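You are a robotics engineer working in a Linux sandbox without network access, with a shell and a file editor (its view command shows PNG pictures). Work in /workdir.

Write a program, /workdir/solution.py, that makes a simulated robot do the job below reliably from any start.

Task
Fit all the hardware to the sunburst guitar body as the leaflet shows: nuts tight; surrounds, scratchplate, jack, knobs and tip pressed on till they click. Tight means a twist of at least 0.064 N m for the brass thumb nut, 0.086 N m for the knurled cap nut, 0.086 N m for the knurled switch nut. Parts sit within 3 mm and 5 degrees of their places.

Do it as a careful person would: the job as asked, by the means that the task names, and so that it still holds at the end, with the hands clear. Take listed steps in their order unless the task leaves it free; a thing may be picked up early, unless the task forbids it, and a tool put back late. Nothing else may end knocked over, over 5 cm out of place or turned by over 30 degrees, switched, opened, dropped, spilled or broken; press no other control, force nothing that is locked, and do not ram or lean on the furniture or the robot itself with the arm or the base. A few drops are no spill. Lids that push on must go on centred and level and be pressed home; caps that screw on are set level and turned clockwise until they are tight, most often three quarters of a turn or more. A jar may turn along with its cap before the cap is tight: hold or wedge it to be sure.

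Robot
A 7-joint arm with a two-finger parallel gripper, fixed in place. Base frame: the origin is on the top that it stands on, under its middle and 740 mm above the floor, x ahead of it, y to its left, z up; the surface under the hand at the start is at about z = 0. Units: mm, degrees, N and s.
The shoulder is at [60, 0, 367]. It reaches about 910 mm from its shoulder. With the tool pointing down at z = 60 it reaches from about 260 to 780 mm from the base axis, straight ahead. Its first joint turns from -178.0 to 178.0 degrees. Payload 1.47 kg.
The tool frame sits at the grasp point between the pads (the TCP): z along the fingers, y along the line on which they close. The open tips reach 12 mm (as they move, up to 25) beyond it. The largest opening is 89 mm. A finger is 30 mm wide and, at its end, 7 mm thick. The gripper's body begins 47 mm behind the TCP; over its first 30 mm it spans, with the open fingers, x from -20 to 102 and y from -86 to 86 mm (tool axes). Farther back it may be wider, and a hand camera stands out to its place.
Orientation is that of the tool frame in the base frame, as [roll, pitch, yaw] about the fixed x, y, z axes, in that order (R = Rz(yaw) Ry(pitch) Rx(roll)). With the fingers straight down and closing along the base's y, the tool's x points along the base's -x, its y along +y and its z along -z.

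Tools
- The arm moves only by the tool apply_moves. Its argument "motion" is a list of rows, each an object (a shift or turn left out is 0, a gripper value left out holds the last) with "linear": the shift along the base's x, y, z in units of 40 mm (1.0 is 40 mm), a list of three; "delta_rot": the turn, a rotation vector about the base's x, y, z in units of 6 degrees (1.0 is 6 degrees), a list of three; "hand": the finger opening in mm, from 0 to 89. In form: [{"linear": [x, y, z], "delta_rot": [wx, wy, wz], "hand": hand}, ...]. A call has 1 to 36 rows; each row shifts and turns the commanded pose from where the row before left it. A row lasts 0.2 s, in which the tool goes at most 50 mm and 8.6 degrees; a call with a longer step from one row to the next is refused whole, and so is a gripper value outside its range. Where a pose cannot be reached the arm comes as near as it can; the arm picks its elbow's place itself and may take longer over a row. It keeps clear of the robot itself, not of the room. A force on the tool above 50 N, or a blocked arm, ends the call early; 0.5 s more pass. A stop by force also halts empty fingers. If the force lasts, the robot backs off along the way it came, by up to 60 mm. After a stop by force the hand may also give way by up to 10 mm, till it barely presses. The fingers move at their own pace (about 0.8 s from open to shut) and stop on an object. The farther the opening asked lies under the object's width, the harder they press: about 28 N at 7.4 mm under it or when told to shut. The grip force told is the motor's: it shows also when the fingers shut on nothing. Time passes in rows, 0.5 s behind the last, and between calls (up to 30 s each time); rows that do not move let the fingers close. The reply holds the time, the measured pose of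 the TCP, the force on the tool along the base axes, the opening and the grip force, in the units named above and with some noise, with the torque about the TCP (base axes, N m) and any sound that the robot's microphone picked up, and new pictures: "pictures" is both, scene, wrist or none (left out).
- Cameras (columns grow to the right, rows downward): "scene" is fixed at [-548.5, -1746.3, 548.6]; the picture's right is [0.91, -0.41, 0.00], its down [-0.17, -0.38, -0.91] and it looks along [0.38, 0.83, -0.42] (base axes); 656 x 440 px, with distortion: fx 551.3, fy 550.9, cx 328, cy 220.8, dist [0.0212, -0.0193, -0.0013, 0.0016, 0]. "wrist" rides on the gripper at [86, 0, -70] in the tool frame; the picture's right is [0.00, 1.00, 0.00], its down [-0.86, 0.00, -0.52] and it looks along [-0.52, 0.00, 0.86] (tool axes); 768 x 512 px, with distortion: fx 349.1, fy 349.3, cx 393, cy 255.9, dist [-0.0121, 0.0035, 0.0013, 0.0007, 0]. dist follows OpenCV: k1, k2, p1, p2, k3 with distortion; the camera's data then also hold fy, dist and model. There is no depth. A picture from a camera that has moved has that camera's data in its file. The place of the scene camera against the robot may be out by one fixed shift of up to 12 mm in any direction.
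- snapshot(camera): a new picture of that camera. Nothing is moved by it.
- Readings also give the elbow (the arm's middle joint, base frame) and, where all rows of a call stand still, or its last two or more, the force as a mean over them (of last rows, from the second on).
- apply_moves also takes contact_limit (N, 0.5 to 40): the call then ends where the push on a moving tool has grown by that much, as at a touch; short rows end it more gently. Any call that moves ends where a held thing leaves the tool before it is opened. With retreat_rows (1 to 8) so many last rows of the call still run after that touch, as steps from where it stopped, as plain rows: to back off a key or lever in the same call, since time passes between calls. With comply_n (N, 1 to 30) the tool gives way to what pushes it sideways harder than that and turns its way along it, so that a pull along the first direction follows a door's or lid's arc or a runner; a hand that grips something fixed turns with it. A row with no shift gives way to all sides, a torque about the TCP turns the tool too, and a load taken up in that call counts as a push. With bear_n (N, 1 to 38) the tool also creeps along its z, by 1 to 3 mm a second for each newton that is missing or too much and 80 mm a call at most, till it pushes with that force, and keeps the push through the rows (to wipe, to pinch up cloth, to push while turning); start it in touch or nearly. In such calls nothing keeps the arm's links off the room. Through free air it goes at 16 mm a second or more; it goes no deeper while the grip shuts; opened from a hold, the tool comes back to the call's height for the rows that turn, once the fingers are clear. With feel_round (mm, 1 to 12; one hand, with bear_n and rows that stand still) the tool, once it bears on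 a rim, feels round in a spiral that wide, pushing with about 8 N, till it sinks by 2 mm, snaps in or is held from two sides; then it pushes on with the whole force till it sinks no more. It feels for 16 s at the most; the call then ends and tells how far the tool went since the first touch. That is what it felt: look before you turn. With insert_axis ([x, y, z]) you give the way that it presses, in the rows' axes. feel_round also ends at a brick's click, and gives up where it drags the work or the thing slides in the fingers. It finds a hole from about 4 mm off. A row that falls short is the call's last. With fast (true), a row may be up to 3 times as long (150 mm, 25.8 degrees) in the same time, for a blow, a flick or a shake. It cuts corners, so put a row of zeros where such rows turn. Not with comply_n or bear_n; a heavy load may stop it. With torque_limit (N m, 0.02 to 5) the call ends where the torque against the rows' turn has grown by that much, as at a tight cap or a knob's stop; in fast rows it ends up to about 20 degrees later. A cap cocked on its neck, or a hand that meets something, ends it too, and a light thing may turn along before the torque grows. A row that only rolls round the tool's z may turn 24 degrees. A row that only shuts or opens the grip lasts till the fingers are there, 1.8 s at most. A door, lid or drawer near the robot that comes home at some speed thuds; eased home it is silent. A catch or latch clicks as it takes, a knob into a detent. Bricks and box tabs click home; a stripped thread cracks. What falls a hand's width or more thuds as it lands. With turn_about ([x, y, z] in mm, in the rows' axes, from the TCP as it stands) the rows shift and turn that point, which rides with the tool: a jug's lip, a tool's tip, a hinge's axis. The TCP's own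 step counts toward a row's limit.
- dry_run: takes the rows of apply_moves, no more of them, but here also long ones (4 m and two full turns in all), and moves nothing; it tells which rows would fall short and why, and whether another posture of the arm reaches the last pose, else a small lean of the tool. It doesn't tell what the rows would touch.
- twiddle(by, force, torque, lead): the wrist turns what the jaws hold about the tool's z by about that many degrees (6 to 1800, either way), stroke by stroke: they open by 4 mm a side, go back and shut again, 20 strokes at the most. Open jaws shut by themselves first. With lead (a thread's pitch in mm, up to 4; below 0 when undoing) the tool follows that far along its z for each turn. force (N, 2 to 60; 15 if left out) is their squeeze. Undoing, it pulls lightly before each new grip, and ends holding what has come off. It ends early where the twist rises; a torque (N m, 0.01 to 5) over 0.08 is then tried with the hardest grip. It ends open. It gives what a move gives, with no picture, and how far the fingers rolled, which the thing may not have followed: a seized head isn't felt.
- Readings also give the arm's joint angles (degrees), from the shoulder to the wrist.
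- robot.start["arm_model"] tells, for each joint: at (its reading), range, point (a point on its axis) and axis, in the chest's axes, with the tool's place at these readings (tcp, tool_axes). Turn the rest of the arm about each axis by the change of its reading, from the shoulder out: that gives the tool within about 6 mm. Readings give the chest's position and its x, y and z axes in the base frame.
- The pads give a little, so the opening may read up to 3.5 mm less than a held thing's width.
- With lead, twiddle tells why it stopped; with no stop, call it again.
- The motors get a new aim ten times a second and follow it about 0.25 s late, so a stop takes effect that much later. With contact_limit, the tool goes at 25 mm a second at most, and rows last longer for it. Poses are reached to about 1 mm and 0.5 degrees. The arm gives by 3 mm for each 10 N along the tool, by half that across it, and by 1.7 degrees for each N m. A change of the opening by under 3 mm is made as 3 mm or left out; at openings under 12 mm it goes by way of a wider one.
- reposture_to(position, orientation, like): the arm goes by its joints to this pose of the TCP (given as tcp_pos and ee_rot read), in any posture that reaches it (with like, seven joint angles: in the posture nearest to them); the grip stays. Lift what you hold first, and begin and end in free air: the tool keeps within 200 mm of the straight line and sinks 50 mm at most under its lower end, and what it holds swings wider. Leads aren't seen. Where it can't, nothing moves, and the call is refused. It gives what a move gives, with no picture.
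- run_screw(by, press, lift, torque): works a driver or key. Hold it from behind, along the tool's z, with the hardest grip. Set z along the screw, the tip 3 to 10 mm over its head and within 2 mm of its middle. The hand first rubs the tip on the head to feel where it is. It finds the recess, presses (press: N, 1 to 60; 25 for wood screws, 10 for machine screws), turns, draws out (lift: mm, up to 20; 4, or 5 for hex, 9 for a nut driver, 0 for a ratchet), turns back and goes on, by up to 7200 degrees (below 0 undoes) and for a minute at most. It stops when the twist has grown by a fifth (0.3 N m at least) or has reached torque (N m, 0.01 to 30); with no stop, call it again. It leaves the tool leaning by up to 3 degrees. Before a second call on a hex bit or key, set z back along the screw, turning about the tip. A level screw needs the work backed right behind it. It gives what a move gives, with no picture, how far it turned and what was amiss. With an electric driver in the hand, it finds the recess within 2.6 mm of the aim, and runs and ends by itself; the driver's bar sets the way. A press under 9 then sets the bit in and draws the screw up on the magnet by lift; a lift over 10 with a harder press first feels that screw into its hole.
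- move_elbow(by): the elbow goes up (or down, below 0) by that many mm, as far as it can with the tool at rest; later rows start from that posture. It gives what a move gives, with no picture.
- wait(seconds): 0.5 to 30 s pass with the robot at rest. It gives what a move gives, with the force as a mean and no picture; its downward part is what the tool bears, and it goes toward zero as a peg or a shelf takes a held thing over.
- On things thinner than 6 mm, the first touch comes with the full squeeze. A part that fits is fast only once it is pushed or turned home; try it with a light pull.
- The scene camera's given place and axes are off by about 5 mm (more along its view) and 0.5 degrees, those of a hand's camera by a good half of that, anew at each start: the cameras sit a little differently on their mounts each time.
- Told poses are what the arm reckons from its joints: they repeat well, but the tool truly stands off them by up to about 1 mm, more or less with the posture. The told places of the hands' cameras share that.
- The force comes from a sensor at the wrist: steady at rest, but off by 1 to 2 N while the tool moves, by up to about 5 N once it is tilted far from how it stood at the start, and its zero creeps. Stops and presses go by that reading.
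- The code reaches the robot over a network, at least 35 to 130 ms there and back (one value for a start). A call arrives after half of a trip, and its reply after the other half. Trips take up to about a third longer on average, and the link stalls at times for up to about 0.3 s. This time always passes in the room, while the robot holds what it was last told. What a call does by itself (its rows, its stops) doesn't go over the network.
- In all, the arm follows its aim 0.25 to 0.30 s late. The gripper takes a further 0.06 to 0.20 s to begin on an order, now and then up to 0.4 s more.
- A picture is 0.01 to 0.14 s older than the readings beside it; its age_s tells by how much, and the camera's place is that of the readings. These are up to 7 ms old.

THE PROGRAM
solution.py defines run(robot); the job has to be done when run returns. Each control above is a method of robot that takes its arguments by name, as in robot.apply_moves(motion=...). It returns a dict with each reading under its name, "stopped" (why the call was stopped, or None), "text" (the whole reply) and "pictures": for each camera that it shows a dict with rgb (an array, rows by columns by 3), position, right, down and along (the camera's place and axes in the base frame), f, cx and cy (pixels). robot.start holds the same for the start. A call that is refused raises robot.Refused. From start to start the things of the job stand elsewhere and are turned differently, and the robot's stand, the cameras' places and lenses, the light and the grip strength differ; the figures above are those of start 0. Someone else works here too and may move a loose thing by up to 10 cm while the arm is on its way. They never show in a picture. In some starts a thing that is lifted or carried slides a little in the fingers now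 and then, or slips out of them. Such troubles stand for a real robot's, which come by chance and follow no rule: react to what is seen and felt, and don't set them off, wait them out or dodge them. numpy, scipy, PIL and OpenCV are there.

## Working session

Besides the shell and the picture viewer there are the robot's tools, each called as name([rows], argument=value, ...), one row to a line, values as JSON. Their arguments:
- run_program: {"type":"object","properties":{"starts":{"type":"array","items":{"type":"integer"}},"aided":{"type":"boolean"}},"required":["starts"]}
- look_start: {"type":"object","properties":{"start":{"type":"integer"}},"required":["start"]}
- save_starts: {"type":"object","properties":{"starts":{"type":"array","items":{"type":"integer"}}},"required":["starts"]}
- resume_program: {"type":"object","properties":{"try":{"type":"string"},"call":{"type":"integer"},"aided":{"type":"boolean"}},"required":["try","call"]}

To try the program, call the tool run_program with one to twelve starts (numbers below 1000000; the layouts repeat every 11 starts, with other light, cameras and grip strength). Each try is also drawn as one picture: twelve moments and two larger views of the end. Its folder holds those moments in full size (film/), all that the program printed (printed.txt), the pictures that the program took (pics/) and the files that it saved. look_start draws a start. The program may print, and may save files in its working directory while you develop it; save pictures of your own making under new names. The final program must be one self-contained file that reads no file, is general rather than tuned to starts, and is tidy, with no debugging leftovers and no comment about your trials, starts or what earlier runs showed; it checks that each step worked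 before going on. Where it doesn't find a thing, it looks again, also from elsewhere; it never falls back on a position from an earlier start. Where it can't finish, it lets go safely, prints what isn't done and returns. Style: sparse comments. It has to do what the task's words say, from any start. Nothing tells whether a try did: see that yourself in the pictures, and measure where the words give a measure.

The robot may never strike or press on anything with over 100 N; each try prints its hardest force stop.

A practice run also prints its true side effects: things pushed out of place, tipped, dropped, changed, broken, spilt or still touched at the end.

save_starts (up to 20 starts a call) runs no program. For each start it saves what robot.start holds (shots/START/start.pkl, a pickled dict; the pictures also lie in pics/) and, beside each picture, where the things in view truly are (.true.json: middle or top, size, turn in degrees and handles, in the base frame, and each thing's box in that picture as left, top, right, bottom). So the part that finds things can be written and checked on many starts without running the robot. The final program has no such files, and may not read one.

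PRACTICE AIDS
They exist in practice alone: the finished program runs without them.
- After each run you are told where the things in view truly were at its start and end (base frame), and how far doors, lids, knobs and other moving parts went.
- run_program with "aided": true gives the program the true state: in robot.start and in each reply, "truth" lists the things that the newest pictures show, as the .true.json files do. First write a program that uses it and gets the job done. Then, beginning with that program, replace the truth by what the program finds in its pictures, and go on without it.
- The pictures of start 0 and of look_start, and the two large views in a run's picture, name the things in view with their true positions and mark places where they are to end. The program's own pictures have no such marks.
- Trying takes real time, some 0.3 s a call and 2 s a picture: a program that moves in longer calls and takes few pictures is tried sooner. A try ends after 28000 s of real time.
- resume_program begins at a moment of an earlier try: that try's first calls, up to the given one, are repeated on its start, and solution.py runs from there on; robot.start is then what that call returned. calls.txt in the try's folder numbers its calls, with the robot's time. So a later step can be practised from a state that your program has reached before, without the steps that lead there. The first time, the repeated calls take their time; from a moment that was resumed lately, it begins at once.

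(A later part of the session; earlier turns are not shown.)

```bash
cd /workdir; cat src/a_geom.py src/b_vision.py src/c_models.py
```

```text
"""Fits the hardware to the sunburst guitar body, in the leaflet's order."""
import itertools
import math
import re

import cv2
import numpy as np
from scipy import ndimage
from scipy.optimize import least_squares
from scipy.spatial import cKDTree
from scipy.spatial.transform import Rotation

X, Y, Z = np.eye(3)


class GiveUp(Exception):
    """The job can't be finished."""


class Setback(Exception):
    """One attempt at a step has failed."""


# ---------------------------------------------------------------- geometry

def vec(*values):
    return np.array(values, float)


def unit(v):
    return v / np.maximum(np.linalg.norm(v, axis=-1, keepdims=True), 1e-9)


def norm(v):
    return float(np.linalg.norm(v))


def turn(axis, degrees):
    return cv2.Rodrigues(unit(np.asarray(axis, float)) * math.radians(degrees))[0]


def rotvec(R):
    return Rotation.from_matrix(R).as_rotvec(degrees=True)


def from_rotvec(degrees):
    return cv2.Rodrigues(np.radians(np.asarray(degrees, float)))[0]


def wrap(degrees, period=360):
    return (degrees + period / 2) % period - period / 2


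def heading(v):
    return math.degrees(math.atan2(v[1], v[0]))


def angle(a, b):
    return math.degrees(math.atan2(norm(np.cross(a, b)), np.dot(a, b)))


def swing(a, b):
    """The least rotation that takes direction a to direction b."""
    axis = np.cross(a, b)
    if norm(axis) < 1e-9:
        axis = np.cross(a, X if abs(a[0]) < 0.9 else Y)
    return turn(axis, angle(a, b))


class Pose:
    def __init__(self, p=(0, 0, 0), R=np.eye(3)):
        self.p, self.R = np.array(p, float), np.array(R, float)

    def __matmul__(self, other):
        return Pose(self(other.p), self.R @ other.R)

    def __call__(self, points):
        return np.asarray(points, float) @ self.R.T + self.p

    def inv(self):
        return Pose(-self.p @ self.R, self.R.T)

    def local(self, points):
        return (np.asarray(points, float) - self.p) @ self.R

    def shifted(self, d):
        return Pose(self.p + d, self.R)

    def nudged(self, step):
        return Pose(self.p + step[:3], from_rotvec(step[3:]) @ self.R)

    @property
    def axis(self):
        return self.R[:, 2]

    @property
    def yaw(self):
        return heading(self.R[:, 0])

    @property
    def tilt(self):
        return angle(self.axis, Z)


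def flat(x, y, z, yaw=0.):
    return Pose((x, y, z), turn(Z, yaw))


# ---------------------------------------------------------------- solid models

def circle(r, x=0., y=0.):
    a = np.linspace(0, 2 * math.pi, 48, endpoint=False)
    return np.c_[x + r * np.cos(a), y + r * np.sin(a)]


def box(dx, dy, x=0., y=0., r=0.):
    corners = np.array([[1, 1], [-1, 1], [-1, -1], [1, -1]]) * [dx / 2 - r, dy / 2 - r] + [x, y]
    if not r:
        return corners
    a = np.radians(np.arange(4)[:, None] * 90 + np.linspace(0, 90, 7))
    return (corners[:, None] + r * np.stack([np.cos(a), np.sin(a)], -1)).reshape(-1, 2)


def resample(outline, spacing):
    """Evenly spread points and tangents along a closed outline."""
    side = np.roll(outline, -1, 0) - outline
    length = np.linalg.norm(side, axis=1)
    ends = np.cumsum(length)
    count = max(8, round(ends[-1] / spacing))
    s = (np.arange(count) + 0.5) * ends[-1] / count
    i = np.searchsorted(ends, s)
    return outline[i] + side[i] * (1 - (ends[i] - s) / length[i])[:, None], unit(side[i])


def within(points, outline):
    contour = outline.astype(np.float32)
    return np.array([cv2.pointPolygonTest(contour, (p[0], p[1]), False) > 0 for p in points], bool)


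def inside(outline, spacing):
    """A grid of points within an outline."""
    low, high = outline.min(0), outline.max(0)
    grid = np.stack(np.meshgrid(*[np.arange(a + spacing / 2, b, spacing) for a, b in zip(low, high)]), -1).reshape(-1, 2)
    return grid[within(grid, outline)]


def level(points, z):
    return np.c_[points, np.full(len(points), float(z))]


def prism(z0, z1, outline, spacing):
    """Points on the top and the walls of a prism."""
    rim = resample(outline, spacing)[0]
    walls = [level(rim, z) for z in np.linspace(z0, z1, 2 + int((z1 - z0) / spacing / 2))]
    return np.vstack(walls + [level(inside(outline, spacing), z1)])


class Shape:
    """Stacked prisms (z0, z1, outline) less hollows, with lines drawn on it (z, outline) and a cone (z0, z1, r0, r1)."""
    CELL = 0.5
    MARCH = vec(1.2, 2, 3, 4, 5.5, 7, 9, 12, 15, 19, 24, 30)

    def __init__(self, solids, hollows=(), lines=(), cone=None, spacing=2.):
        self.spacing, solids = spacing, list(solids)
        rims = [(z, outline) for z0, z1, outline in solids + list(hollows) for z in (z0, z1)] + list(lines)
        self.walls = []
        for z0, z1, outline in solids + list(hollows):
            side = unit(np.roll(outline, -1, 0) - outline)
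            count = round((z1 - z0) / spacing)
            self.walls.append(([level(outline, z0 + (k + 0.5) * (z1 - z0) / count) for k in range(count)],
                               level(side[:, ::-1] * [1, -1], 0), (side * np.roll(side, 1, 0)).sum(1) < 0.7, level(0 * side, 1)))
        if cone:
            z0, z1, r0, r1 = cone
            rims.append((z1, circle(r1)))
            steps = np.linspace((z0, r0), (z1, r1), 1 + round(2 * (z1 - z0)))
            solids += [(a[0], b[0], circle((a[1] + b[1]) / 2)) for a, b in zip(steps, steps[1:])]
            self.walls.append(([level(circle(r), z) for z, r in steps[1::2]], level(circle(z1 - z0), r0 - r1),
                               np.zeros(48, bool), unit(level(circle(r1 - r0), z1 - z0))))
        traced = [(z, *resample(outline, spacing)) for z, outline in rims]
        self.points = np.vstack([level(points, z) for z, points, _ in traced])
        self.tangents = np.vstack([level(tangents, 0) for _, _, tangents in traced])
        self.low, self.high = self.points.min(0), self.points.max(0)
        self.centre = (self.low + self.high) / 2
        self.radius = float(np.linalg.norm(self.points - self.centre, axis=1).max())
        self.origin = self.low - 2 * self.CELL
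        size = np.ceil((self.high - self.origin) / self.CELL).astype(int) + 3
        self.cells = np.zeros(size[::-1], bool)
        heights = self.origin[2] + np.arange(size[2]) * self.CELL
        for value, group in ((True, solids), (False, hollows)):
            for z0, z1, outline in group:
                mask = np.zeros(size[[1, 0]], np.uint8)
                cv2.fillPoly(mask, [np.round((outline - self.origin[:2]) / self.CELL * 16).astype(np.int32)], 1, shift=4)
                layers = (heights > z0 - 0.26) & (heights < z1 + 0.26)
                self.cells[layers] = np.where(mask > 0, value, self.cells[layers])
        self.core = ndimage.binary_erosion(self.cells, np.ones((3, 3, 3)))
        self.skin = np.vstack([prism(z0, z1, outline, 2.) for z0, z1, outline in solids if z1 - z0 > 1] + [self.points])
        self.bulk, self.flesh = self.some(self.core), self.some(self.cells & ~self.core)

    def some(self, cells):
        points = np.argwhere(cells)[:, ::-1] * self.CELL + self.origin
        return np.random.default_rng(0).permutation(points)[:300]

    def index(self, points):
        i = np.clip(np.round((points - self.origin) / self.CELL).astype(int), 0, np.array(self.core.shape[::-1]) - 1)
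        return i[..., 2], i[..., 1], i[..., 0]

    def holds(self, points):
        return self.core[self.index(points)]

    def covers(self, points):
        return self.cells[self.index(points)]

    def edges(self, eye):
        """Points and tangents of the edges seen from eye, all in the shape's own frame."""
        points, tangents = [self.points], [self.tangents]
        for rings, normals, sharp, slopes in self.walls:
            for ring in rings:
                front = ((eye - ring) * normals).sum(1) > 0
                turning = sharp | (front != np.roll(front, 1))
                points.append(ring[turning])
                tangents.append(slopes[turning])
        points, tangents = np.vstack(points), np.vstack(tangents)
        way = unit(eye - points)
        seen = ~self.holds(points[:, None] + way[:, None] * self.MARCH[:, None]).any(1)
        seen &= np.abs((way * tangents).sum(1)) < 0.97
        return points[seen], tangents[seen]


class Group:
    """Shapes with their poses, to be fitted as one."""

    def __init__(self, members):
        self.members = members

    def edges(self, eye):
        found = [(pose, *shape.edges(pose.local(eye))) for shape, pose in self.members]
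        return np.vstack([pose(points) for pose, points, _ in found]), np.vstack([ways @ pose.R.T for pose, _, ways in found])


# ---------------------------------------------------------------- pictures

SHOULDER = vec(60, 0, 367)
MAST = vec(-102, 168)
STAND_BLOCKS = [prism(70, 102, box(275, 345, 2.5, 42.5), 5), prism(0, 70, circle(120), 8),
                prism(102, 460, circle(72, 60, 0), 15), prism(102, 600, circle(32, *MAST), 15)]


def reach(width):
    """How far the fingertips stand beyond the TCP at this opening."""
    return math.sqrt(55 ** 2 - (width / 2 - 8.9) ** 2) - 30


def finger_blocks(width):
    """Corner points of the pad, knuckle and link of either finger, in the tool frame."""
    tip, y = reach(width), width / 2
    pad = list(itertools.product((-15.5, 15.5), (y - 0.3, y + 7.3), (tip + 0.3, tip - 50)))
    knuckle = list(itertools.product((-15.5, 15.5), (y, y + 13), (tip - 18, tip - 60)))
    link = list(itertools.product((-19, 19), (y + 3, y + 21), (tip - 42, tip - 60)))
    link += list(itertools.product((-19, 19), (15, y + 48), (-62, -70)))
    return [vec(*block) * [1, side, 1] for block in (pad, knuckle, link) for side in (1, -1)]


class View:
    """One picture of the wrist camera. The mount is its correction: three shifts and three turns."""
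    NOMINAL = Pose((86, 0, -70), vec((0, -0.8557, -0.5175), (1, 0, 0), (0, -0.5175, 0.8557)))

    def __init__(self, picture, width, mount):
        self.rgb, self.width = picture['rgb'], width
        self.size = vec(*self.rgb.shape[1::-1])
        self.focal = vec(picture['f'], picture.get('fy', picture['f']))
        self.middle = vec(picture['cx'], picture['cy'])
        self.lens = np.array(picture.get('dist', np.zeros(5)), float)
        u, _, v = np.linalg.svd(vec(picture['right'], picture['down'], picture['along']).T)
        self.told = Pose(picture['position'], u @ v)
        self.tool = self.told @ self.NOMINAL.inv()
        self.image = cv2.GaussianBlur(np.sqrt(self.rgb.astype(np.float32) + 8) * 16, (0, 0), 0.8)
        self.grey = float(np.median(self.rgb[::4, ::4, 1])) + 5
        self.calibrate(mount)

    def calibrate(self, mount, mask=True):
        self.pose = self.told @ Pose(mount[:3], from_rotvec(mount[3:]))
        if mask:
            hidden = np.zeros(self.rgb.shape[:2], np.uint8)
            for block in [self.tool(block) for block in finger_blocks(self.width)] + STAND_BLOCKS:
                block = block[self.pose.local(block)[:, 2] > 20]
                if len(block) > 2:
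                    cv2.fillConvexPoly(hidden, cv2.convexHull(self.project(block).astype(np.int32)), 1)
            hidden[-14:] = hidden[:2] = hidden[:, :2] = hidden[:, -2:] = 1
            self.margin = cv2.distanceTransform(1 - hidden, cv2.DIST_L2, 3)

    def project(self, points):
        q = self.pose.local(points)
        depth = np.maximum(q[..., 2], 1.)
        x, y = q[..., 0] / depth, q[..., 1] / depth
        k1, k2, p1, p2, k3 = self.lens
        r2 = np.minimum(x * x + y * y, 4)
        gain = 1 + r2 * (k1 + r2 * (k2 + r2 * k3))
        return np.stack([x * gain + 2 * p1 * x * y + p2 * (r2 + 2 * x * x),
                         y * gain + p1 * (r2 + 2 * y * y) + 2 * p2 * x * y], -1) * self.focal + self.middle

    def clearance(self, pixels):
        """Distance in pixels from the fingers and from the picture's border."""
        i = np.clip(pixels + 0.5, 0, self.size - 1).astype(int)
        return self.margin[i[..., 1], i[..., 0]]

    def scale(self, point):
        """Pixels per millimetre at that point."""
        return self.focal[0] / max(self.pose.local(point)[2], 1.)

    def sample(self, pixels, image=None):
        pixels = pixels.astype(np.float32)
        return cv2.remap(self.image if image is None else image, pixels[..., 0], pixels[..., 1],
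                         cv2.INTER_LINEAR, borderMode=cv2.BORDER_REPLICATE)

    def outline(self, shape, pose, others=()):
        """The shape's visible edge points in space and in the picture, with their normals there."""
        points, tangents = shape.edges(pose.local(self.pose.p))
        points, tangents = pose(points), tangents @ pose.R.T
        pixels = self.project(points)
        seen = self.clearance(pixels) > 2
        way = unit(self.pose.p - points)
        for other, at in others:
            offset = at(other.centre) - points
            along = (offset * way).sum(1)
            near = seen & (np.linalg.norm(offset - along[:, None] * way, axis=1) < other.radius)
            if near.any():
                steps = np.maximum(along[near, None] + np.linspace(-1, 1, 40) * other.radius, 1.)
                seen[near] = ~other.holds(at.local(points[near, None] + way[near, None] * steps[..., None])).any(1)
        points, tangents, pixels = points[seen], tangents[seen], pixels[seen]
        run = (self.project(points + 0.1 * tangents) - pixels) * 10
        weights = np.minimum(np.linalg.norm(run, axis=1) / self.scale(pose.p), 1)
        return points, pixels, unit(run)[:, ::-1] * [1, -1], weights

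    def match(self, pixels, normals, span):
        """For each point, the offset along its normal to the likeliest edge, and that edge's worth (0 to 1)."""
        steps = np.arange(-math.ceil(span) - 2, math.ceil(span) + 2.1, 0.5)
        line = pixels[:, None] + normals[:, None] * steps[:, None]
        side = normals[:, None, ::-1] * [1, -1]
        left, mid, right = self.sample(line - side), self.sample(line), self.sample(line + side)
        profile = (left + mid + right) / 3
        across = np.linalg.norm(profile[:, 3:] - profile[:, :-3], axis=2) / 1.5
        along = np.linalg.norm(right - left, axis=2) / 2
        along = (along[:, 1:-2] + along[:, 2:-1]) / 2
        steps = steps[1:-2] + 0.25
        before, here, after = across[:, :-2], across[:, 1:-1], across[:, 2:]
        worth = here ** 2 / (here ** 2 + 3 * along[:, 1:-1] ** 2 + 4 ** 2)
        worth *= (here >= before) & (here > after) & (self.clearance(line[:, 2:-3]) > 1)
        offsets = steps[1:-1] + 0.25 * (after - before) / np.maximum(2 * here - before - after, 1e-3)
        offsets = np.where(worth > 0, offsets, 0)
        best = np.argmax(worth * (1 + here / 40) ** 0.5 * np.exp(-0.5 * (offsets / (0.6 * span)) ** 2), 1)
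        rows = np.arange(len(best))
        return offsets[rows, best], worth[rows, best]


PLANAR = np.eye(6)[[0, 1, 5]]


def fit(shape, pose, views, spans=(6, 4, 3, 2, 2), free=np.eye(6), others=(), stiffness=(0.05,) * 6):
    """Moves a shape till its edges lie on those in the pictures; returns the pose and the share of edges found."""
    start, score = pose, 0.
    for span in spans:
        rows, errors, weights, total = [], [], [], 1e-6
        for view in views:
            points, pixels, normals, weight = view.outline(shape, pose, others)
            if len(points) < 4:
                continue
            offsets, worth = view.match(pixels, normals, span)
            q = view.pose.local(points)
            slope = np.c_[normals, -(normals * q[:, :2]).sum(1) / q[:, 2]] * view.focal[0] / q[:, 2:]
            slope = slope @ view.pose.R.T
            rows.append(np.c_[slope, np.radians(np.cross(points - pose.p, slope))])
            errors.append(offsets)
            weights.append(weight * worth)
            total += weight.sum()
        if not rows:
            return pose, 0.
        rows, errors, weights = np.vstack(rows) @ free.T, np.concatenate(errors), np.concatenate(weights)
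        gone = free @ np.r_[pose.p - start.p, rotvec(pose.R @ start.R.T)]
        spring = np.abs(free) @ np.asarray(stiffness, float)
        step = np.zeros(len(free))
        for _ in range(4):
            w = weights / (1 + ((errors - rows @ step) / (0.3 * span)) ** 2)
            step = np.linalg.solve(rows.T @ (rows * w[:, None]) + np.diag(spring + 0.3), rows.T @ (w * errors) - spring * gone)
        score = float((weights * np.exp(-0.5 * ((errors - rows @ step) / 0.8) ** 2)).sum() / total)
        pose = pose.nudged(step @ free)
    return pose, score


# ---------------------------------------------------------------- the guitar body
# Its frame: the origin lies on the top face amid the bridge pickup's cavity, x points to the neck.

TOP = 45.
BODY = vec((-191, 0), (-178, 70), (-157, 107), (-130, 130), (-97, 144), (-56, 145), (-23, 134), (11, 114), (38, 100),
           (61, 96), (95, 104), (128, 113), (155, 115), (186, 110), (204, 99), (208, 83), (202, 70), (179, 50),
           (173, 36), (179, 26), (179, -27), (159, -31), (145, -44), (155, -56), (176, -68), (179, -78), (169, -95),
           (145, -107), (125, -109), (91, -102), (54, -94), (28, -100), (-6, -120), (-43, -139), (-80, -145),
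           (-117, -137), (-151, -115), (-174, -81), (-188, -41))[::-1]
PICKUPS, BATTERY, JACK, SWITCH = ((0, 0), (90, 0)), (78, -69), (-158, -52), (148, 78)
POSTS, STUDS = ((-44, 37), (-44, -37)), ((-90, 41), (-90, -41))
VOLUMES, TONES = ((-88, -80), (-38, -88)), ((-122, -112), (-68, -122))
PLATE_HOLES = ((34, -60), (128, -58), (118, -90))
CAVITIES = [box(39.1, 71.1, *xy) for xy in PICKUPS] + [box(50.1, 28.3, *BATTERY)]
HOLES = [circle(6.45, *JACK)] + [circle(2.35, *xy) for xy in PLATE_HOLES]
OPENINGS = Shape([], lines=[(0, outline) for outline in CAVITIES + HOLES])
POST = Shape([(0, 3, circle(5.5)), (3, 22, circle(2))], cone=(22, 24, 2, 1.2), spacing=1)
STUD = Shape([(0, 3, circle(7)), (3, 21, circle(4))], cone=(21, 24, 4, 2.8), spacing=1)
SHAFT = Shape([(3, 13.5, circle(3))], cone=(13.5, 15.4, 3, 2), spacing=1)
TOGGLE = Shape([(0, 9, circle(6)), (9, 11, circle(5)), (11, 24, circle(1.7))], spacing=1)
FIXTURES = [(shape, flat(*xy, 0)) for shape, places in ((POST, POSTS), (STUD, STUDS), (SHAFT, VOLUMES + TONES), (TOGGLE, [SWITCH]))
            for xy in places]
FIXTURES += [(Shape([], lines=[(0, outline - outline.mean(0))]), flat(*outline.mean(0), 0)) for outline in CAVITIES + HOLES]


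# ---------------------------------------------------------------- the hardware
# Each part's frame has its origin amid the underside and z up, as the part sits on the guitar.

def dots(z, r, places):
    return [(z, circle(r, *xy)) for xy in places]


POLES = list(itertools.product((-9.5, 9.5), np.arange(-2.5, 3) * 10.1))
PLATE_CENTRE = vec(80, -74)
PLATE_PEGS = vec(*PLATE_HOLES) - PLATE_CENTRE
PLATE_OUTLINE = vec((-55.6, 23.4), (-54.2, 4.5), (-52.3, 1.4), (-30, -13.7), (25, -23), (46.5, -24.8), (49.7, -23.5),
                    (51.8, -20.4), (58, 3.7), (56.4, 22.7), (54, 25), (-54, 25))
THUMB_NUT = Shape([(0, 5.8, circle(9.7))], [(0, 5.8, circle(2.4))], spacing=1.2)
CAP_NUT = Shape([(0, 9.8, circle(8.9))], [(0, 9, circle(4.4))], cone=(9.8, 11.8, 8.9, 7.6), spacing=1.2)
SWITCH_NUT = Shape([(0, 7.6, circle(9.6))], [(0, 7.6, circle(6.4))], spacing=1.2)
WASHER = Shape([(0, 2.4, circle(15.8))], [(0, 2.4, circle(6.6))], spacing=1.5)
KNOB = Shape([(0, 14.2, circle(12.3))], [(0, 11, circle(3.4))], dots(15, 7, [(0, 0)]), spacing=1.5)
TIP = Shape([(0, 14, circle(5.8))], [(0, 11, circle(2))], cone=(14, 17, 5.8, 3.6), spacing=1)
JACK_CUP = Shape([(0, 14.5, circle(6)), (14.5, 16.7, circle(12.7)), (16.7, 20, circle(6.2)), (20, 22, circle(4.5))],
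                 [(10, 22, circle(2.9))], spacing=1.2)
BRIDGE = Shape([(0, 10.5, box(12.6, 89.6, r=5))], [(0, 10.5, circle(2.1, 0, y)) for y in (-37, 37)], [(10.5, box(8, 63))])
TAILPIECE = Shape([(0, 13, box(18, 102, r=7))], [(0, 13, circle(4.3, 0, y)) for y in (-41, 41)])
NICKEL_PICKUP = Shape([(0, 24.6, box(37.2, 69.2))], lines=dots(25.4, 2.6, POLES))
BLACK_PICKUP = Shape([(0, 1.5, box(38, 70))] + [(1.5, 25.3, box(18.6, 70, x, r=9.2)) for x in (-9.5, 9.5)],
                     lines=dots(25.8, 2.6, POLES))
SURROUND = Shape([(0, 8, box(46, 90, r=3))], [(0, 8, box(39, 71))], dots(8, 2, [(0, -40.5), (0, 40.5)]))
BATTERY_BLOCK = Shape([(0, 17, box(45, 26, -1.5))], lines=[(17, box(12.5, 26, 14.75))])
SCRATCHPLATE = Shape([(0, 10, circle(2, *xy)) for xy in PLATE_PEGS] + [(10, 12.5, PLATE_OUTLINE)], lines=dots(12.7, 2.5, PLATE_PEGS))

PEGS = zip(itertools.product((-52, 0, 52), (78, 26, -26, -78)), (5, 8.6, 6.5, 6, 0, 6, 6, 5, 6, 8.6, 6.5, 5),
           (1.4, 5.5, 3.5, 2.6, 0, 2.6, 2.6, 1.6, 2.6, 5.5, 3.5, 1.6))
TRAY = Shape([(0, 10, box(153, 204.5)), (10, 24, circle(9.5, 0, 78))]
             + [solid for xy, collar, pin in PEGS if pin for solid in ((10, 17, circle(collar, *xy)), (17, 21, circle(pin, *xy)))],
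             [(10, 24, circle(7, 0, 78))])


class Band:
    """Where the pads can hold a part: an upright line from z0 to z1, amid faces that lie across the heading."""

    def __init__(self, width, z0, z1, across=None, at=(0, 0), slide=0):
        self.width, self.line = width, level(np.tile(at, (20, 1)), 0) + Z * np.linspace(z0, z1, 20)[:, None]
        self.sides = range(0, 360, 15) if across is None else (across - 90, across + 90)
        self.slides = sorted({0, slide, -slide, slide / 2, -slide / 2}, key=abs)


class Kind:
    """A sort of part. It looks the same after a turn by period (0: round), and may lie at these tilts.

    In a plain grip the fingertips reach down to a height between the two given as tips.
    The tints bound the shares of the colour cues.
    """

    def __init__(self, name, shape, count, band, tips, tints, period=0, tilts=(0,)):
        self.name, self.shape, self.count, self.band, self.tips = name, shape, count, band, tips
        self.tints, self.period, self.tilts = tints, period, tilts
        foot = shape.points[shape.points[:, 2] == 0]
        self.topple = math.degrees(math.atan2(np.abs(foot[:, :2]).max(0).min(), shape.bulk[:, 2].mean()))


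PALE = dict(warm=(0, 0.2), dark=(0, 0.3), blue=(0, 0.2))
BLACK = dict(warm=(0, 0.15), dark=(0.35, 1))
GOLD = dict(warm=(0.35, 1), red=(0, 0.3))
KINDS = {kind.name: kind for kind in (
    Kind('thumb nut', THUMB_NUT, 2, Band(19.5, 0.3, 5.5), (0, 3), GOLD, tilts=(0, 22)),
    Kind('tailpiece', TAILPIECE, 1, Band(18, 1, 12, 0, slide=24), (2, 8), PALE, 180),
    Kind('bridge', BRIDGE, 1, Band(13, 1, 10, 0, slide=24), (1.5, 6), dict(dark=(0, 0.4), blue=(0, 0.2)), 180),
    Kind('cap nut', CAP_NUT, 2, Band(17.8, 0.5, 9.5), (2, 6), PALE, tilts=(0, 22, 90, 180)),
    Kind('black pickup', BLACK_PICKUP, 1, Band(38, 2, 25, 0, slide=12), (17.5, 20), BLACK, 180),
    Kind('nickel pickup', NICKEL_PICKUP, 1, Band(38, 2, 24, 0, slide=12), (17.5, 20), PALE, 180),
    Kind('surround', SURROUND, 2, Band(46, 0.5, 7.5, 0, slide=20), (1.5, 4), PALE, 180),
    Kind('jack', JACK_CUP, 1, Band(25.4, 14.5, 16.7), (10.5, 12.5), PALE, tilts=(0, 22, 70)),
    Kind('battery', BATTERY_BLOCK, 1, Band(26, 1, 16, 90, slide=8), (11, 13), dict(blue=(0.2, 1)), 360),
    Kind('scratchplate', SCRATCHPLATE, 1, Band(49.8, 10, 12.5, 90, (46.5, 0.1), 4), (7, 9), PALE, 360),
    Kind('washer', WASHER, 1, Band(31.6, 0.2, 2.4), (-1.5, 1), BLACK, tilts=(0, 22)),
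    Kind('switch nut', SWITCH_NUT, 1, Band(19.3, 0.3, 7.4), (1, 4.5), PALE, tilts=(0, 22)),
    Kind('gold knob', KNOB, 2, Band(24.6, 0.5, 14), (4, 9), GOLD, tilts=(0, 22, 90, 180)),
    Kind('black knob', KNOB, 2, Band(24.6, 0.5, 14), (4, 9), BLACK, tilts=(0, 22, 90, 180)),
    Kind('tip', TIP, 1, Band(11.6, 0.5, 14), (5, 9), dict(warm=(0.4, 1), red=(0.4, 1)), tilts=(0, 90, 180)))}


class Seat:
    """A part's place on the guitar. It meets its seat at the height entry, and is carried down to the height drop."""

    def __init__(self, name, xy, z, entry, drop=0., thread=None, click=False):
        self.kind, self.place, self.entry, self.drop = KINDS[name], flat(*xy, z), entry, drop
        self.thread, self.click = thread, click


SEATS = ([Seat('thumb nut', xy, 3, 21, 4, thread=(0.7, 0.1)) for xy in POSTS]
         + [Seat('tailpiece', (-90, 0), 3, 21), Seat('bridge', (-44, 0), 9, 15)]
         + [Seat('cap nut', xy, 16, 8, 4, thread=(1, 0.125)) for xy in STUDS]
         + [Seat('black pickup', PICKUPS[0], -16, 16), Seat('nickel pickup', PICKUPS[1], -16, 16)]
         + [Seat('surround', xy, 0, 10, click=True) for xy in PICKUPS]
         + [Seat('jack', JACK, -14.5, 14.5, 6, click=True), Seat('battery', BATTERY, -17, 17, 7.5),
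            Seat('scratchplate', PLATE_CENTRE, -10, 10, 4.5, click=True),
            Seat('washer', SWITCH, 0, 11, 3), Seat('switch nut', SWITCH, 2.4, 8.6, 4, thread=(1, 0.125))]
         + [Seat('gold knob', xy, 4, 11.5, click=True) for xy in VOLUMES]
         + [Seat('black knob', xy, 4, 11.5, click=True) for xy in TONES]
         + [Seat('tip', SWITCH, 13, 11, click=True)])
```

```bash
cd /workdir; cat src/d_find.py src/d_search.py src/e_arm.py
```

```text
# ---------------------------------------------------------------- finding the guitar, calibrating the camera

def plane(frame, x_range, y_range, z, cell):
    x, y = np.meshgrid(np.arange(*x_range, cell), np.arange(*y_range, cell))
    return frame(np.stack([x, y, np.full(x.shape, float(z))], -1))


def find_body(views):
    """Looks for a bright sheet with dark cavities on a dark mat; the guess whose edges fit best wins."""
    cell, half = 4., 280
    grid = plane(Pose(), (-600, 900), (-800, 900), TOP, cell)
    red, seen = np.zeros((2,) + grid.shape[:2], np.float32)
    for view in views:
        pixels = view.project(grid)
        clear = view.clearance(pixels) > 1
        red += np.log(np.minimum(view.sample(pixels, view.rgb)[..., 0], 170) + 20.) * clear
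        seen += clear
    red = np.where(seen > 0, red / np.maximum(seen, 1), red.sum() / seen.sum()).astype(np.float32)
    regions = ((2, [box(400, 280, 8, -4)]), (0, [BODY]), (1, [BODY * 0.8]), (3, CAVITIES))
    guesses = []
    for yaw in range(0, 360, 3):
        labels = np.zeros((int(2 * half / cell) + 1,) * 2, np.uint8)
        for label, outlines in regions:
            for outline in outlines:
                corners = (outline @ turn(Z, yaw)[:2, :2].T + half) / cell
                cv2.fillPoly(labels, [np.round(corners * 16).astype(np.int32)], label, shift=4)
        template = sum(weight * (labels == n) / (labels == n).sum() for n, weight in ((1, 1), (2, -0.4), (3, -0.6)))
        _, score, _, (i, j) = cv2.minMaxLoc(cv2.filter2D(red, -1, template.astype(np.float32)))
        guesses.append((score, yaw, grid[j, i]))
    peaks = [guess for i, guess in enumerate(guesses) if guess[0] >= max(guesses[i - 1][0], guesses[(i + 1) % 120][0])]
    fits = []
    for _, yaw, point in sorted(peaks, key=lambda guess: -guess[0])[:5]:
        each = [fit(OPENINGS, flat(*point, yaw), [view], (10, 7, 4, 3, 2), np.eye(6)[[0, 1, 5]]) for view in views
                if view.clearance(view.project(point)) > 25]
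        fits += each
    body, score = max(fits, key=lambda found: found[1], default=(None, 0))
    return body if score > 0.5 else None


def calibrate(views, body, mount):
    """Solves for the camera's mount and the body's pose together, from views of the body's openings."""
    state = np.r_[mount, body.p[:2], body.yaw]

    def placed(state):
        return flat(state[6], state[7], TOP, state[8])

    def errors(state, found):
        rows = [state[:3] / 3, state[3:6] * 2]
        for view, points, targets, normals, weights in found:
            view.calibrate(state[:6], mask=False)
            rows.append(((view.project(placed(state)(points)) - targets) * normals).sum(1) * weights)
        return np.concatenate(rows)

    for span in (12, 8, 5, 3, 2):
        found = []
        for view in views:
            view.calibrate(state[:6], mask=False)
            points, pixels, normals, weights = view.outline(OPENINGS, placed(state))
            if len(points) > 8:
                offsets, worth = view.match(pixels, normals, span)
                found.append((view, placed(state).local(points), pixels + normals * offsets[:, None], normals,
                              np.sqrt(weights * worth)))
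        state = least_squares(errors, state, args=(found,), loss='cauchy', f_scale=span / 4, max_nfev=10).x
    miss = float(np.median(np.abs(errors(state, found))))
    for view in views:
        view.calibrate(state[:6])
    return state[:6], placed(state), miss


# ---------------------------------------------------------------- finding the loose parts

class Part:
    def __init__(self, kind, pose, shape=None):
        self.kind, self.shape, self.pose = kind, shape or kind.shape, pose
        self.score = self.merit = 0.

    @property
    def centre(self):
        return self.pose(self.shape.centre)

    @property
    def skin(self):
        return self.pose(self.shape.skin)

    @property
    def foot(self):
        return self.pose(self.shape.points)[:, 2].min()


def nearest_views(views, point, count=4):
    seeing = [view for view in views if view.clearance(view.project(point)) > 8 * view.scale(point)]
    return sorted(seeing, key=lambda view: norm(view.pose.p - point))[:count]


def cues(points, views, white):
    """For each cue, the share of the points' looks that show it. White is the bench's own colour."""
    found = [np.zeros((0, 4))]
    for view, chosen in zip(views, points):
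        pixels = view.project(chosen)
        pixels = pixels[view.clearance(pixels) > 2]
        if len(pixels):
            colour = view.sample(pixels[None], view.rgb)[0] + 5.
            red, green, blue = np.log(colour / white).T
            found.append(np.c_[blue - green < -0.33, blue - green > 0.45, red - green > 0.19, colour[:, 1] < 0.45 * view.grey])
    found = np.vstack(found)
    return dict(zip(('warm', 'blue', 'red', 'dark'), found.sum(0) / max(len(found), 1)))


def off_colour(part, views, white):
    shape, points = part.shape, []
    for view in views:
        way = unit(part.pose.local(view.pose.p) - shape.flesh)
        facing = shape.holds(shape.flesh - 2 * way) | shape.holds(shape.flesh - way)
        facing &= ~shape.holds(shape.flesh[:, None] + way[:, None] * shape.MARCH[:, None]).any(1)
        points.append(part.pose(shape.flesh[facing]))
    shares = cues(points, views, white)
    return sum(max(low - shares[cue], shares[cue] - high, 0) for cue, (low, high) in part.kind.tints.items())


def overlap(a, b):
    """The larger share of either thing that lies within the other."""
    if norm(a.centre - b.centre) > a.shape.radius + b.shape.radius or not len(b.shape.bulk):
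        return 0.
    return max(p.shape.covers(p.pose.local(q.pose(q.shape.bulk))).mean() for p, q in ((a, b), (b, a)))


class Relief:
    """The pictures' edges laid over each other on level planes, where a true edge lines up at its own height."""
    CELL, RISE, BORDER = 1.5, 2.5, 42

    def __init__(self, views, frame, x_range, y_range, supports=9):
        self.supports, layers = supports, supports + 12
        pad = vec(-1, 1) * self.BORDER * self.CELL
        self.grid = plane(frame, x_range + pad, y_range + pad, 0, self.CELL)
        self.frame, self.corner = frame, frame.local(self.grid[0, 0])
        self.open = np.ones(np.array(self.grid.shape[:2]) - 2 * self.BORDER, np.uint8)
        field = np.zeros((layers,) + self.grid.shape[:2], np.complex64)
        total = np.full(field.shape, 1e-3, np.float32)
        for view in views:
            offset = self.grid[::8, ::8] - view.pose.p
            nearness = (200 / np.linalg.norm(offset, axis=2)) ** 4 * (view.clearance(view.project(self.grid[::8, ::8])) > 0)
            rows, columns = np.nonzero(nearness > 0.04)
            if len(rows) < 4:
                continue
            window = np.s_[rows.min() * 8:rows.max() * 8 + 8, columns.min() * 8:columns.max() * 8 + 8]
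            grid = self.grid[window]
            weight = (200 / np.maximum(np.linalg.norm(grid - view.pose.p, axis=2), 170)) ** 4
            low, high = (view.project(grid + Z * z).astype(np.float32) for z in (0, self.RISE * layers))
            depth = view.pose.local(grid)[..., 2:].astype(np.float32)
            top = view.pose.local(grid + Z * self.RISE * layers)[..., 2:].astype(np.float32)
            for k in range(layers):
                share = k / layers
                pixels = low + (high - low) * (share * top / (share * top + (1 - share) * depth))
                sheet = view.sample(pixels)
                dx, dy = (cv2.Sobel(sheet, -1, i, 1 - i, scale=1 / 8) for i in (1, 0))
                xx, yy, xy = (cv2.transform(a * b, np.ones((1, 3), np.float32)) for a, b in ((dx, dx), (dy, dy), (dx, dy)))
                clear = weight * (view.sample(pixels, view.margin) > 4)
                field[k][window] += (yy - xx - 2j * xy) * (clear / (xx + yy + 9 ** 2))
                total[k][window] += clear
        field /= total
        self.answers = [(np.clip((field * np.exp(-2j * math.pi * o / 8)).real, 0, 1) * 255).astype(np.uint8) for o in range(8)]

    def cells(self, points):
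        return np.round((points - self.corner) / [self.CELL, self.CELL, self.RISE]).astype(int)

    def erase(self, thing):
        """Takes out the edges that a known thing accounts for."""
        i, j, k = self.cells(self.frame.local(thing.pose(thing.shape.points))).T
        for answer in self.answers:
            for a, b, c in zip(np.maximum(k - 1, 0), j - 1, i - 1):
                answer[a:a + 3, b:b + 3, c:c + 3] = 0

    def bar(self, outline, outside=False):
        corners = self.cells(self.frame.local(outline))[:, :2] - self.BORDER
        self.open &= cv2.fillPoly(np.zeros_like(self.open), [corners.astype(np.int32)], 1) == outside

    def respond(self, shape, R):
        """How well the shape, so turned, matches at each place and support; also where its origin then lies."""
        eyes = [R.T @ turn(Z, side) @ vec(130, 0, 300) for side in (45, 135, 225, 315)]
        points, tangents = (np.vstack(arrays) @ R.T for arrays in zip(*[shape.edges(eye) for eye in eyes]))
        origin = -(R @ shape.centre * [1, 1, 0] + Z * (shape.points @ R.T)[:, 2].min())
        chosen = np.random.default_rng(0).permutation(np.nonzero(np.abs(tangents[:, 2]) < 0.6)[0])[:50 + int(shape.radius)]
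        cells = np.round((points[chosen] + origin) / [self.CELL, self.CELL, self.RISE]).astype(int) + [self.BORDER, self.BORDER, 0]
        ways = np.round(np.arctan2(tangents[chosen, 1], tangents[chosen, 0]) * 8 / math.pi).astype(int) % 8
        rows, columns = self.open.shape
        total = np.zeros((self.supports, rows, columns), np.uint16)
        for (i, j, k), way in zip(cells, ways):
            total += self.answers[way][k:k + self.supports, j:j + rows, i:i + columns]
        return total, len(ways) * 255, origin

    def propose(self, shape, turns, count):
        """The best places of the shape, in any of these turns."""
        found = []
        for R in turns:
            total, full, origin = self.respond(shape, R)
            best = total.max(0) * self.open
            rows, columns = np.nonzero((best == cv2.dilate(best, np.ones((5, 5)))) & (best > 0.15 * full))
            for n in np.argsort(-best[rows, columns].astype(int))[:count]:
                j, i = rows[n], columns[n]
                spot = self.grid[j + self.BORDER, i + self.BORDER] + Z * self.RISE * total[:, j, i].argmax()
                found.append((best[j, i] / full, spot, Pose(spot + self.frame.R @ origin, self.frame.R @ R)))
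        kept = []
        for guess in sorted(found, key=lambda guess: -guess[0]):
            if len(kept) < count and all(norm((guess[1] - other[1])[:2]) > 4 for other in kept):
                kept.append(guess)
        return [guess[2] for guess in kept]


def turns(kind, tilt):
    if kind.period:
        return [turn(Z, yaw) for yaw in range(0, kind.period, 5)]
    return [turn(Z, side) @ turn(Y, tilt) for side in range(0, 360, 360 if tilt % 180 == 0 else 45 if tilt < 45 else 15)]


def refine(part, views, loose, spans=(5, 4, 3, 2, 2), others=()):
    """Fits the part to the pictures; unless it is loose it keeps its tilt."""
    if part.kind.period:
        spins = np.eye(3) if loose else [Z]
    else:
        spins = part.pose.R.T[:2] if loose else np.zeros((0, 3))
    free = np.vstack([np.eye(6)[:3], np.c_[np.zeros((len(spins), 3)), spins]])
    part.pose, part.score = fit(part.shape, part.pose, views, spans, free, others, (0.05,) * 3 + (0.02,) * 3)
    return part


def polish(part, views):
    """Fits a part afresh from many starts. A round one counts as level unless a tilt fits clearly better."""
    kind, centre = part.kind, part.centre
    if kind.period:
        starts = [(part.pose.shifted(part.pose.R @ step), False) for step in (0 * X, 4 * X, -4 * X, 5 * Y, -5 * Y)]
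    else:
        slopes = [(heading(part.pose.axis), part.pose.tilt)]
        for tilt in kind.tilts:
            slopes += [(0, tilt)] if tilt % 180 == 0 else itertools.product(range(0, 360, 60 if tilt < 45 else 30), (tilt - 8, tilt + 7))
        ways = [(turn(Z, side) @ turn(Y, tilt), 1 < tilt < 179) for side, tilt in slopes]
        starts = [(Pose(centre - R @ part.shape.centre, R), loose) for R, loose in ways]
    guesses = [(refine(Part(kind, pose), views, loose, (8, 6, 4)), loose) for pose, loose in starts]
    guesses.sort(key=lambda guess: -guess[0].score - (not guess[1]))
    guesses = [(refine(guess, views, loose, (4, 3, 2, 2)), loose) for guess, loose in guesses[:8]]
    best = max(guesses, key=lambda guess: guess[0].score * (7 < guess[0].pose.tilt < 173 if guess[1] else 1.12))[0]
    if not kind.period:
        best.pose.R = turn(Z, heading(best.pose.axis)) @ turn(Y, best.pose.tilt)
    return best


def appraise(part, views, white):
    """A part's merit grows with the share and the length of its edges that are found, in the right colours."""
    length = np.mean([view.outline(part.shape, part.pose)[3].sum() for view in views] or [0]) * part.shape.spacing
    part.merit = (part.score - 0.2 - off_colour(part, views, white)) * length ** 0.3
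    return part


def scan(relief, views, white, wanted, known, floor):
    """Finds the wanted kinds, the plainest first. No part lies within another, nor above the floor without a bearer."""
    wanted, found = list(wanted), []

    def free(part, most):
        return all(overlap(part, other) < most for other in known + found)

    def borne(part):
        return part.foot < floor + 6 or any(other.shape.covers(other.pose.local(part.skin - Z * depth)).any()
                                            for other in known + found if other.shape in (TRAY, SCRATCHPLATE) for depth in (1.5, 4))

    for thing in known:
        relief.erase(thing)
    for least in (1.3, 0.7, 0.15):
        guesses = []
        for kind in dict.fromkeys(wanted):
            for tilt in kind.tilts:
                likely = (Part(kind, pose) for pose in relief.propose(kind.shape, turns(kind, tilt), 50))
                likely = (part for part in likely if free(part, 0.35)
                          and off_colour(part, nearest_views(views, part.centre), white) < 0.25)
                for part in itertools.islice(likely, 4 * wanted.count(kind) + 4):
                    near = nearest_views(views, part.centre)
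                    appraise(refine(part, near, tilt % 180 != 0), near, white)
                    part.merit -= 0.08 * (tilt != 0) + 0.4 * (tilt > 45 and kind.tints is PALE)
                    guesses.append(part)
        for part in sorted(guesses, key=lambda part: -part.merit):
            if part.merit > least + 0.7 * (not borne(part)) and part.kind in wanted and free(part, 0.2):
                wanted.remove(part.kind)
                found.append(part)
                relief.erase(part)
    return found


# ---------------------------------------------------------------- the arm

def pointing(yaw, lean=0.):
    """Fingers down, the camera on the side of that heading; a lean swings the tips to that side."""
    return turn(Z, yaw) @ turn(Y, -lean) @ np.diag([1., -1, -1])


def facing(R):
    """The heading and the lean that pointing would need to turn the tool so."""
    return heading(np.cross(Z, R[:, 1])), math.degrees(math.atan2(R[2, 0], -R[2, 2]))


def azimuth(point):
    return heading(point - SHOULDER)


def viewpoint(target, distance, yaw, slant):
    """The tool's pose from which the camera sees the target from that heading, so far off the vertical."""
    R = pointing(yaw, 31.2 - slant)
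    return Pose(target - R @ (View.NOMINAL.p + View.NOMINAL.axis * distance), R)


def finger_boxes(width, shut=None):
    """Lower and upper corners of the blocks that one finger fills as it closes from width to shut."""
    shut = width if shut is None else shut
    tip, inner, outer = reach(min(max(shut, 18), width)), shut / 2, width / 2
    return vec([(-15, inner, tip - 20), (15, outer + 7, tip)], [(-15.5, inner, tip - 44), (15.5, outer + 13, tip - 16)])


def hand_boxes(width):
    return vec([(-19, 0, -50), (19, width / 2 + 23, reach(width) - 42)], [(-22, 0, -80), (102, 50, -52)],
               [(-22, 0, -80), (22, min(86, width / 2 + 50), -40)], [(-40, 0, -150), (102, 55, -77)],
               [(-46, 0, -290), (46, 46, -150)])


def box_gap(points, boxes):
    """How far the nearest point lies outside the boxes and their mirror images; below zero, how deep inside."""
    if not len(points):
        return 99.
    q = np.array([points[:, 0], np.abs(points[:, 1]), points[:, 2]], np.float32)
    boxes = boxes.astype(np.float32)[..., None]
    out = np.maximum(boxes[:, 0] - q, q - boxes[:, 1])
    deepest = out.max(1).min()
    return float(deepest if deepest < 0 else np.sqrt((np.maximum(out, 0) ** 2).sum(1).min()))


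def box_corners(boxes):
    corners = boxes[:, list(itertools.product((0, 1), repeat=3)), [0, 1, 2]].reshape(-1, 3)
    return np.vstack([corners, corners * [1, -1, 1]])


class Arm:
    def __init__(self, robot):
        self.robot = robot
        self.read(robot.start)
        self.mount = np.zeros(6)
        model, chest = robot.start['arm_model'], vec(*robot.start['chest position'])
        self.home, self.limits = np.array(model['at']), np.array(model['range'])
        self.pivots, self.axes = model['point'] + chest, unit(np.array(model['axis']))
        self.home_pose = Pose(model['tcp'] + chest, np.array(model['tool_axes']).T)

    def read(self, reply):
        self.reply = reply
        self.pose = Pose(reply['tcp_pos'], Rotation.from_euler('xyz', reply['ee_rot'], degrees=True).as_matrix())
        self.joints, self.width = np.array(reply['joint angles']), reply['width']
        self.force = np.array(reply.get('mean force', reply['wrist_force']))
        return reply

    def forward(self, joints):
        moved, pivots, axes = Pose(), [], []
        for pivot, axis, change in zip(self.pivots, self.axes, joints - self.home):
            pivots.append(moved(pivot))
            axes.append(moved.R @ axis)
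            R = from_rotvec(axis * change)
            moved = moved @ Pose(pivot - R @ pivot, R)
        return moved @ self.home_pose, np.array(pivots), np.array(axes)

    def posture(self, pose, swivel=0., seed=None):
        """Joint angles for the pose with the elbow up and the third joint near swivel, or None."""
        side = azimuth(pose.p - 200 * pose.axis)
        roll = wrap(side - facing(pose.R)[0])
        joints = vec(side - swivel / 2, 15, swivel, 120, 0, 55, np.clip(roll, -170, 170)) if seed is None else seed
        for count in range(40):
            at, pivots, axes = self.forward(joints)
            error = np.r_[(pose.p - at.p) / 200, cv2.Rodrigues(pose.R @ at.R.T)[0].ravel()]
            if np.abs(error).max() < 2e-3 and (count > 5 or seed is not None):
                return joints
            slope = np.vstack([np.cross(axes, at.p - pivots).T / 200, axes.T])
            pull = np.radians(vec(0, 0, swivel - joints[2], 0, -0.2 * joints[4], 0, 0)) * (count < 6 and seed is None)
            step = pull + slope.T @ np.linalg.solve(slope @ slope.T + 1e-3 * np.eye(6), error - slope @ pull)
            joints = np.clip(joints + np.degrees(step) / max(1, np.abs(step).max() / 0.4), *(self.limits + [4, -4]).T)
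        return None

    def links(self, joints):
        """The tool's pose and points along the middle of the arm."""
        pose, pivots, axes = self.forward(joints)
        knots = vec(pivots[1], pivots[2], pivots[3], pivots[4] - 342 * axes[4], pivots[4], pivots[6] - 97 * axes[6])
        return pose, np.vstack([np.linspace(a, b, 2 + int(norm(b - a) / 40))[1:] for a, b in zip(knots, knots[1:])])

    @staticmethod
    def rows(start, poses, stride=45., swivel=8.4):
        rows = []
        for pose in poses:
            shift, spin = pose.p - start.p, rotvec(pose.R @ start.R.T)
            count = max(1, math.ceil(norm(shift) / stride), math.ceil(norm(spin) / swivel))
            rows += [{'linear': (shift / count / 40).tolist(), 'delta_rot': (spin / count / 6).tolist()}
                     for _ in range(count)]
            start = pose
        return rows

    def move(self, *poses, stride=45., **options):
        """Goes through the poses in straight lines; tells whether it got to the last."""
        rows = self.rows(self.pose, poses, stride)
        for i in range(0, len(rows), 36):
            if self.read(self.robot.apply_moves(motion=rows[i:i + 36], **options))['stopped']:
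                return False
        return norm(poses[-1].p - self.pose.p) + 2 * norm(rotvec(poses[-1].R @ self.pose.R.T)) < 8

    def rise(self, height):
        return self.move(self.pose.shifted(Z * height), stride=20)

    def reaches(self, *poses):
        return 'every row is in reach' in self.robot.dry_run(motion=self.rows(self.pose, poses))['text']

    def hand(self, opening):
        self.read(self.robot.apply_moves(motion=[{'hand': float(np.clip(opening, 0, 89))}]))

    def clicked(self):
        return bool(re.search('heard:.*(snap|click)', self.reply['text']))

    def touch(self, goal, force=4., stride=3.):
        """Goes slowly to the goal, or till it meets something."""
        return self.move(goal, stride=stride, contact_limit=force)

    def feel(self):
        """Feels round under the tool for a way further down."""
        self.read(self.robot.apply_moves(motion=[{}] * 3, bear_n=8, feel_round=4))

    def twist(self, degrees, pitch, torque):
        """Turns a nut clockwise; tells whether it came tight."""
        return 'twist' in (self.read(self.robot.twiddle(by=degrees, force=15, lead=pitch, torque=torque))['stopped'] or '')

    def jump(self, joints, pose):
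        """Goes by the joints to a pose that these angles reach."""
        try:
            reply = self.robot.reposture_to(position=pose.p.tolist(), like=joints.tolist(),
                                            orientation=Rotation.from_matrix(pose.R).as_euler('xyz', degrees=True).tolist())
        except self.robot.Refused:
            return False
        return not self.read(reply)['stopped']

    def look(self):
        """A picture with the arm at rest."""
        picture = self.read(self.robot.apply_moves(motion=[{}], pictures='wrist'))['pictures']['wrist']
        return View(picture, self.width, self.mount)
```

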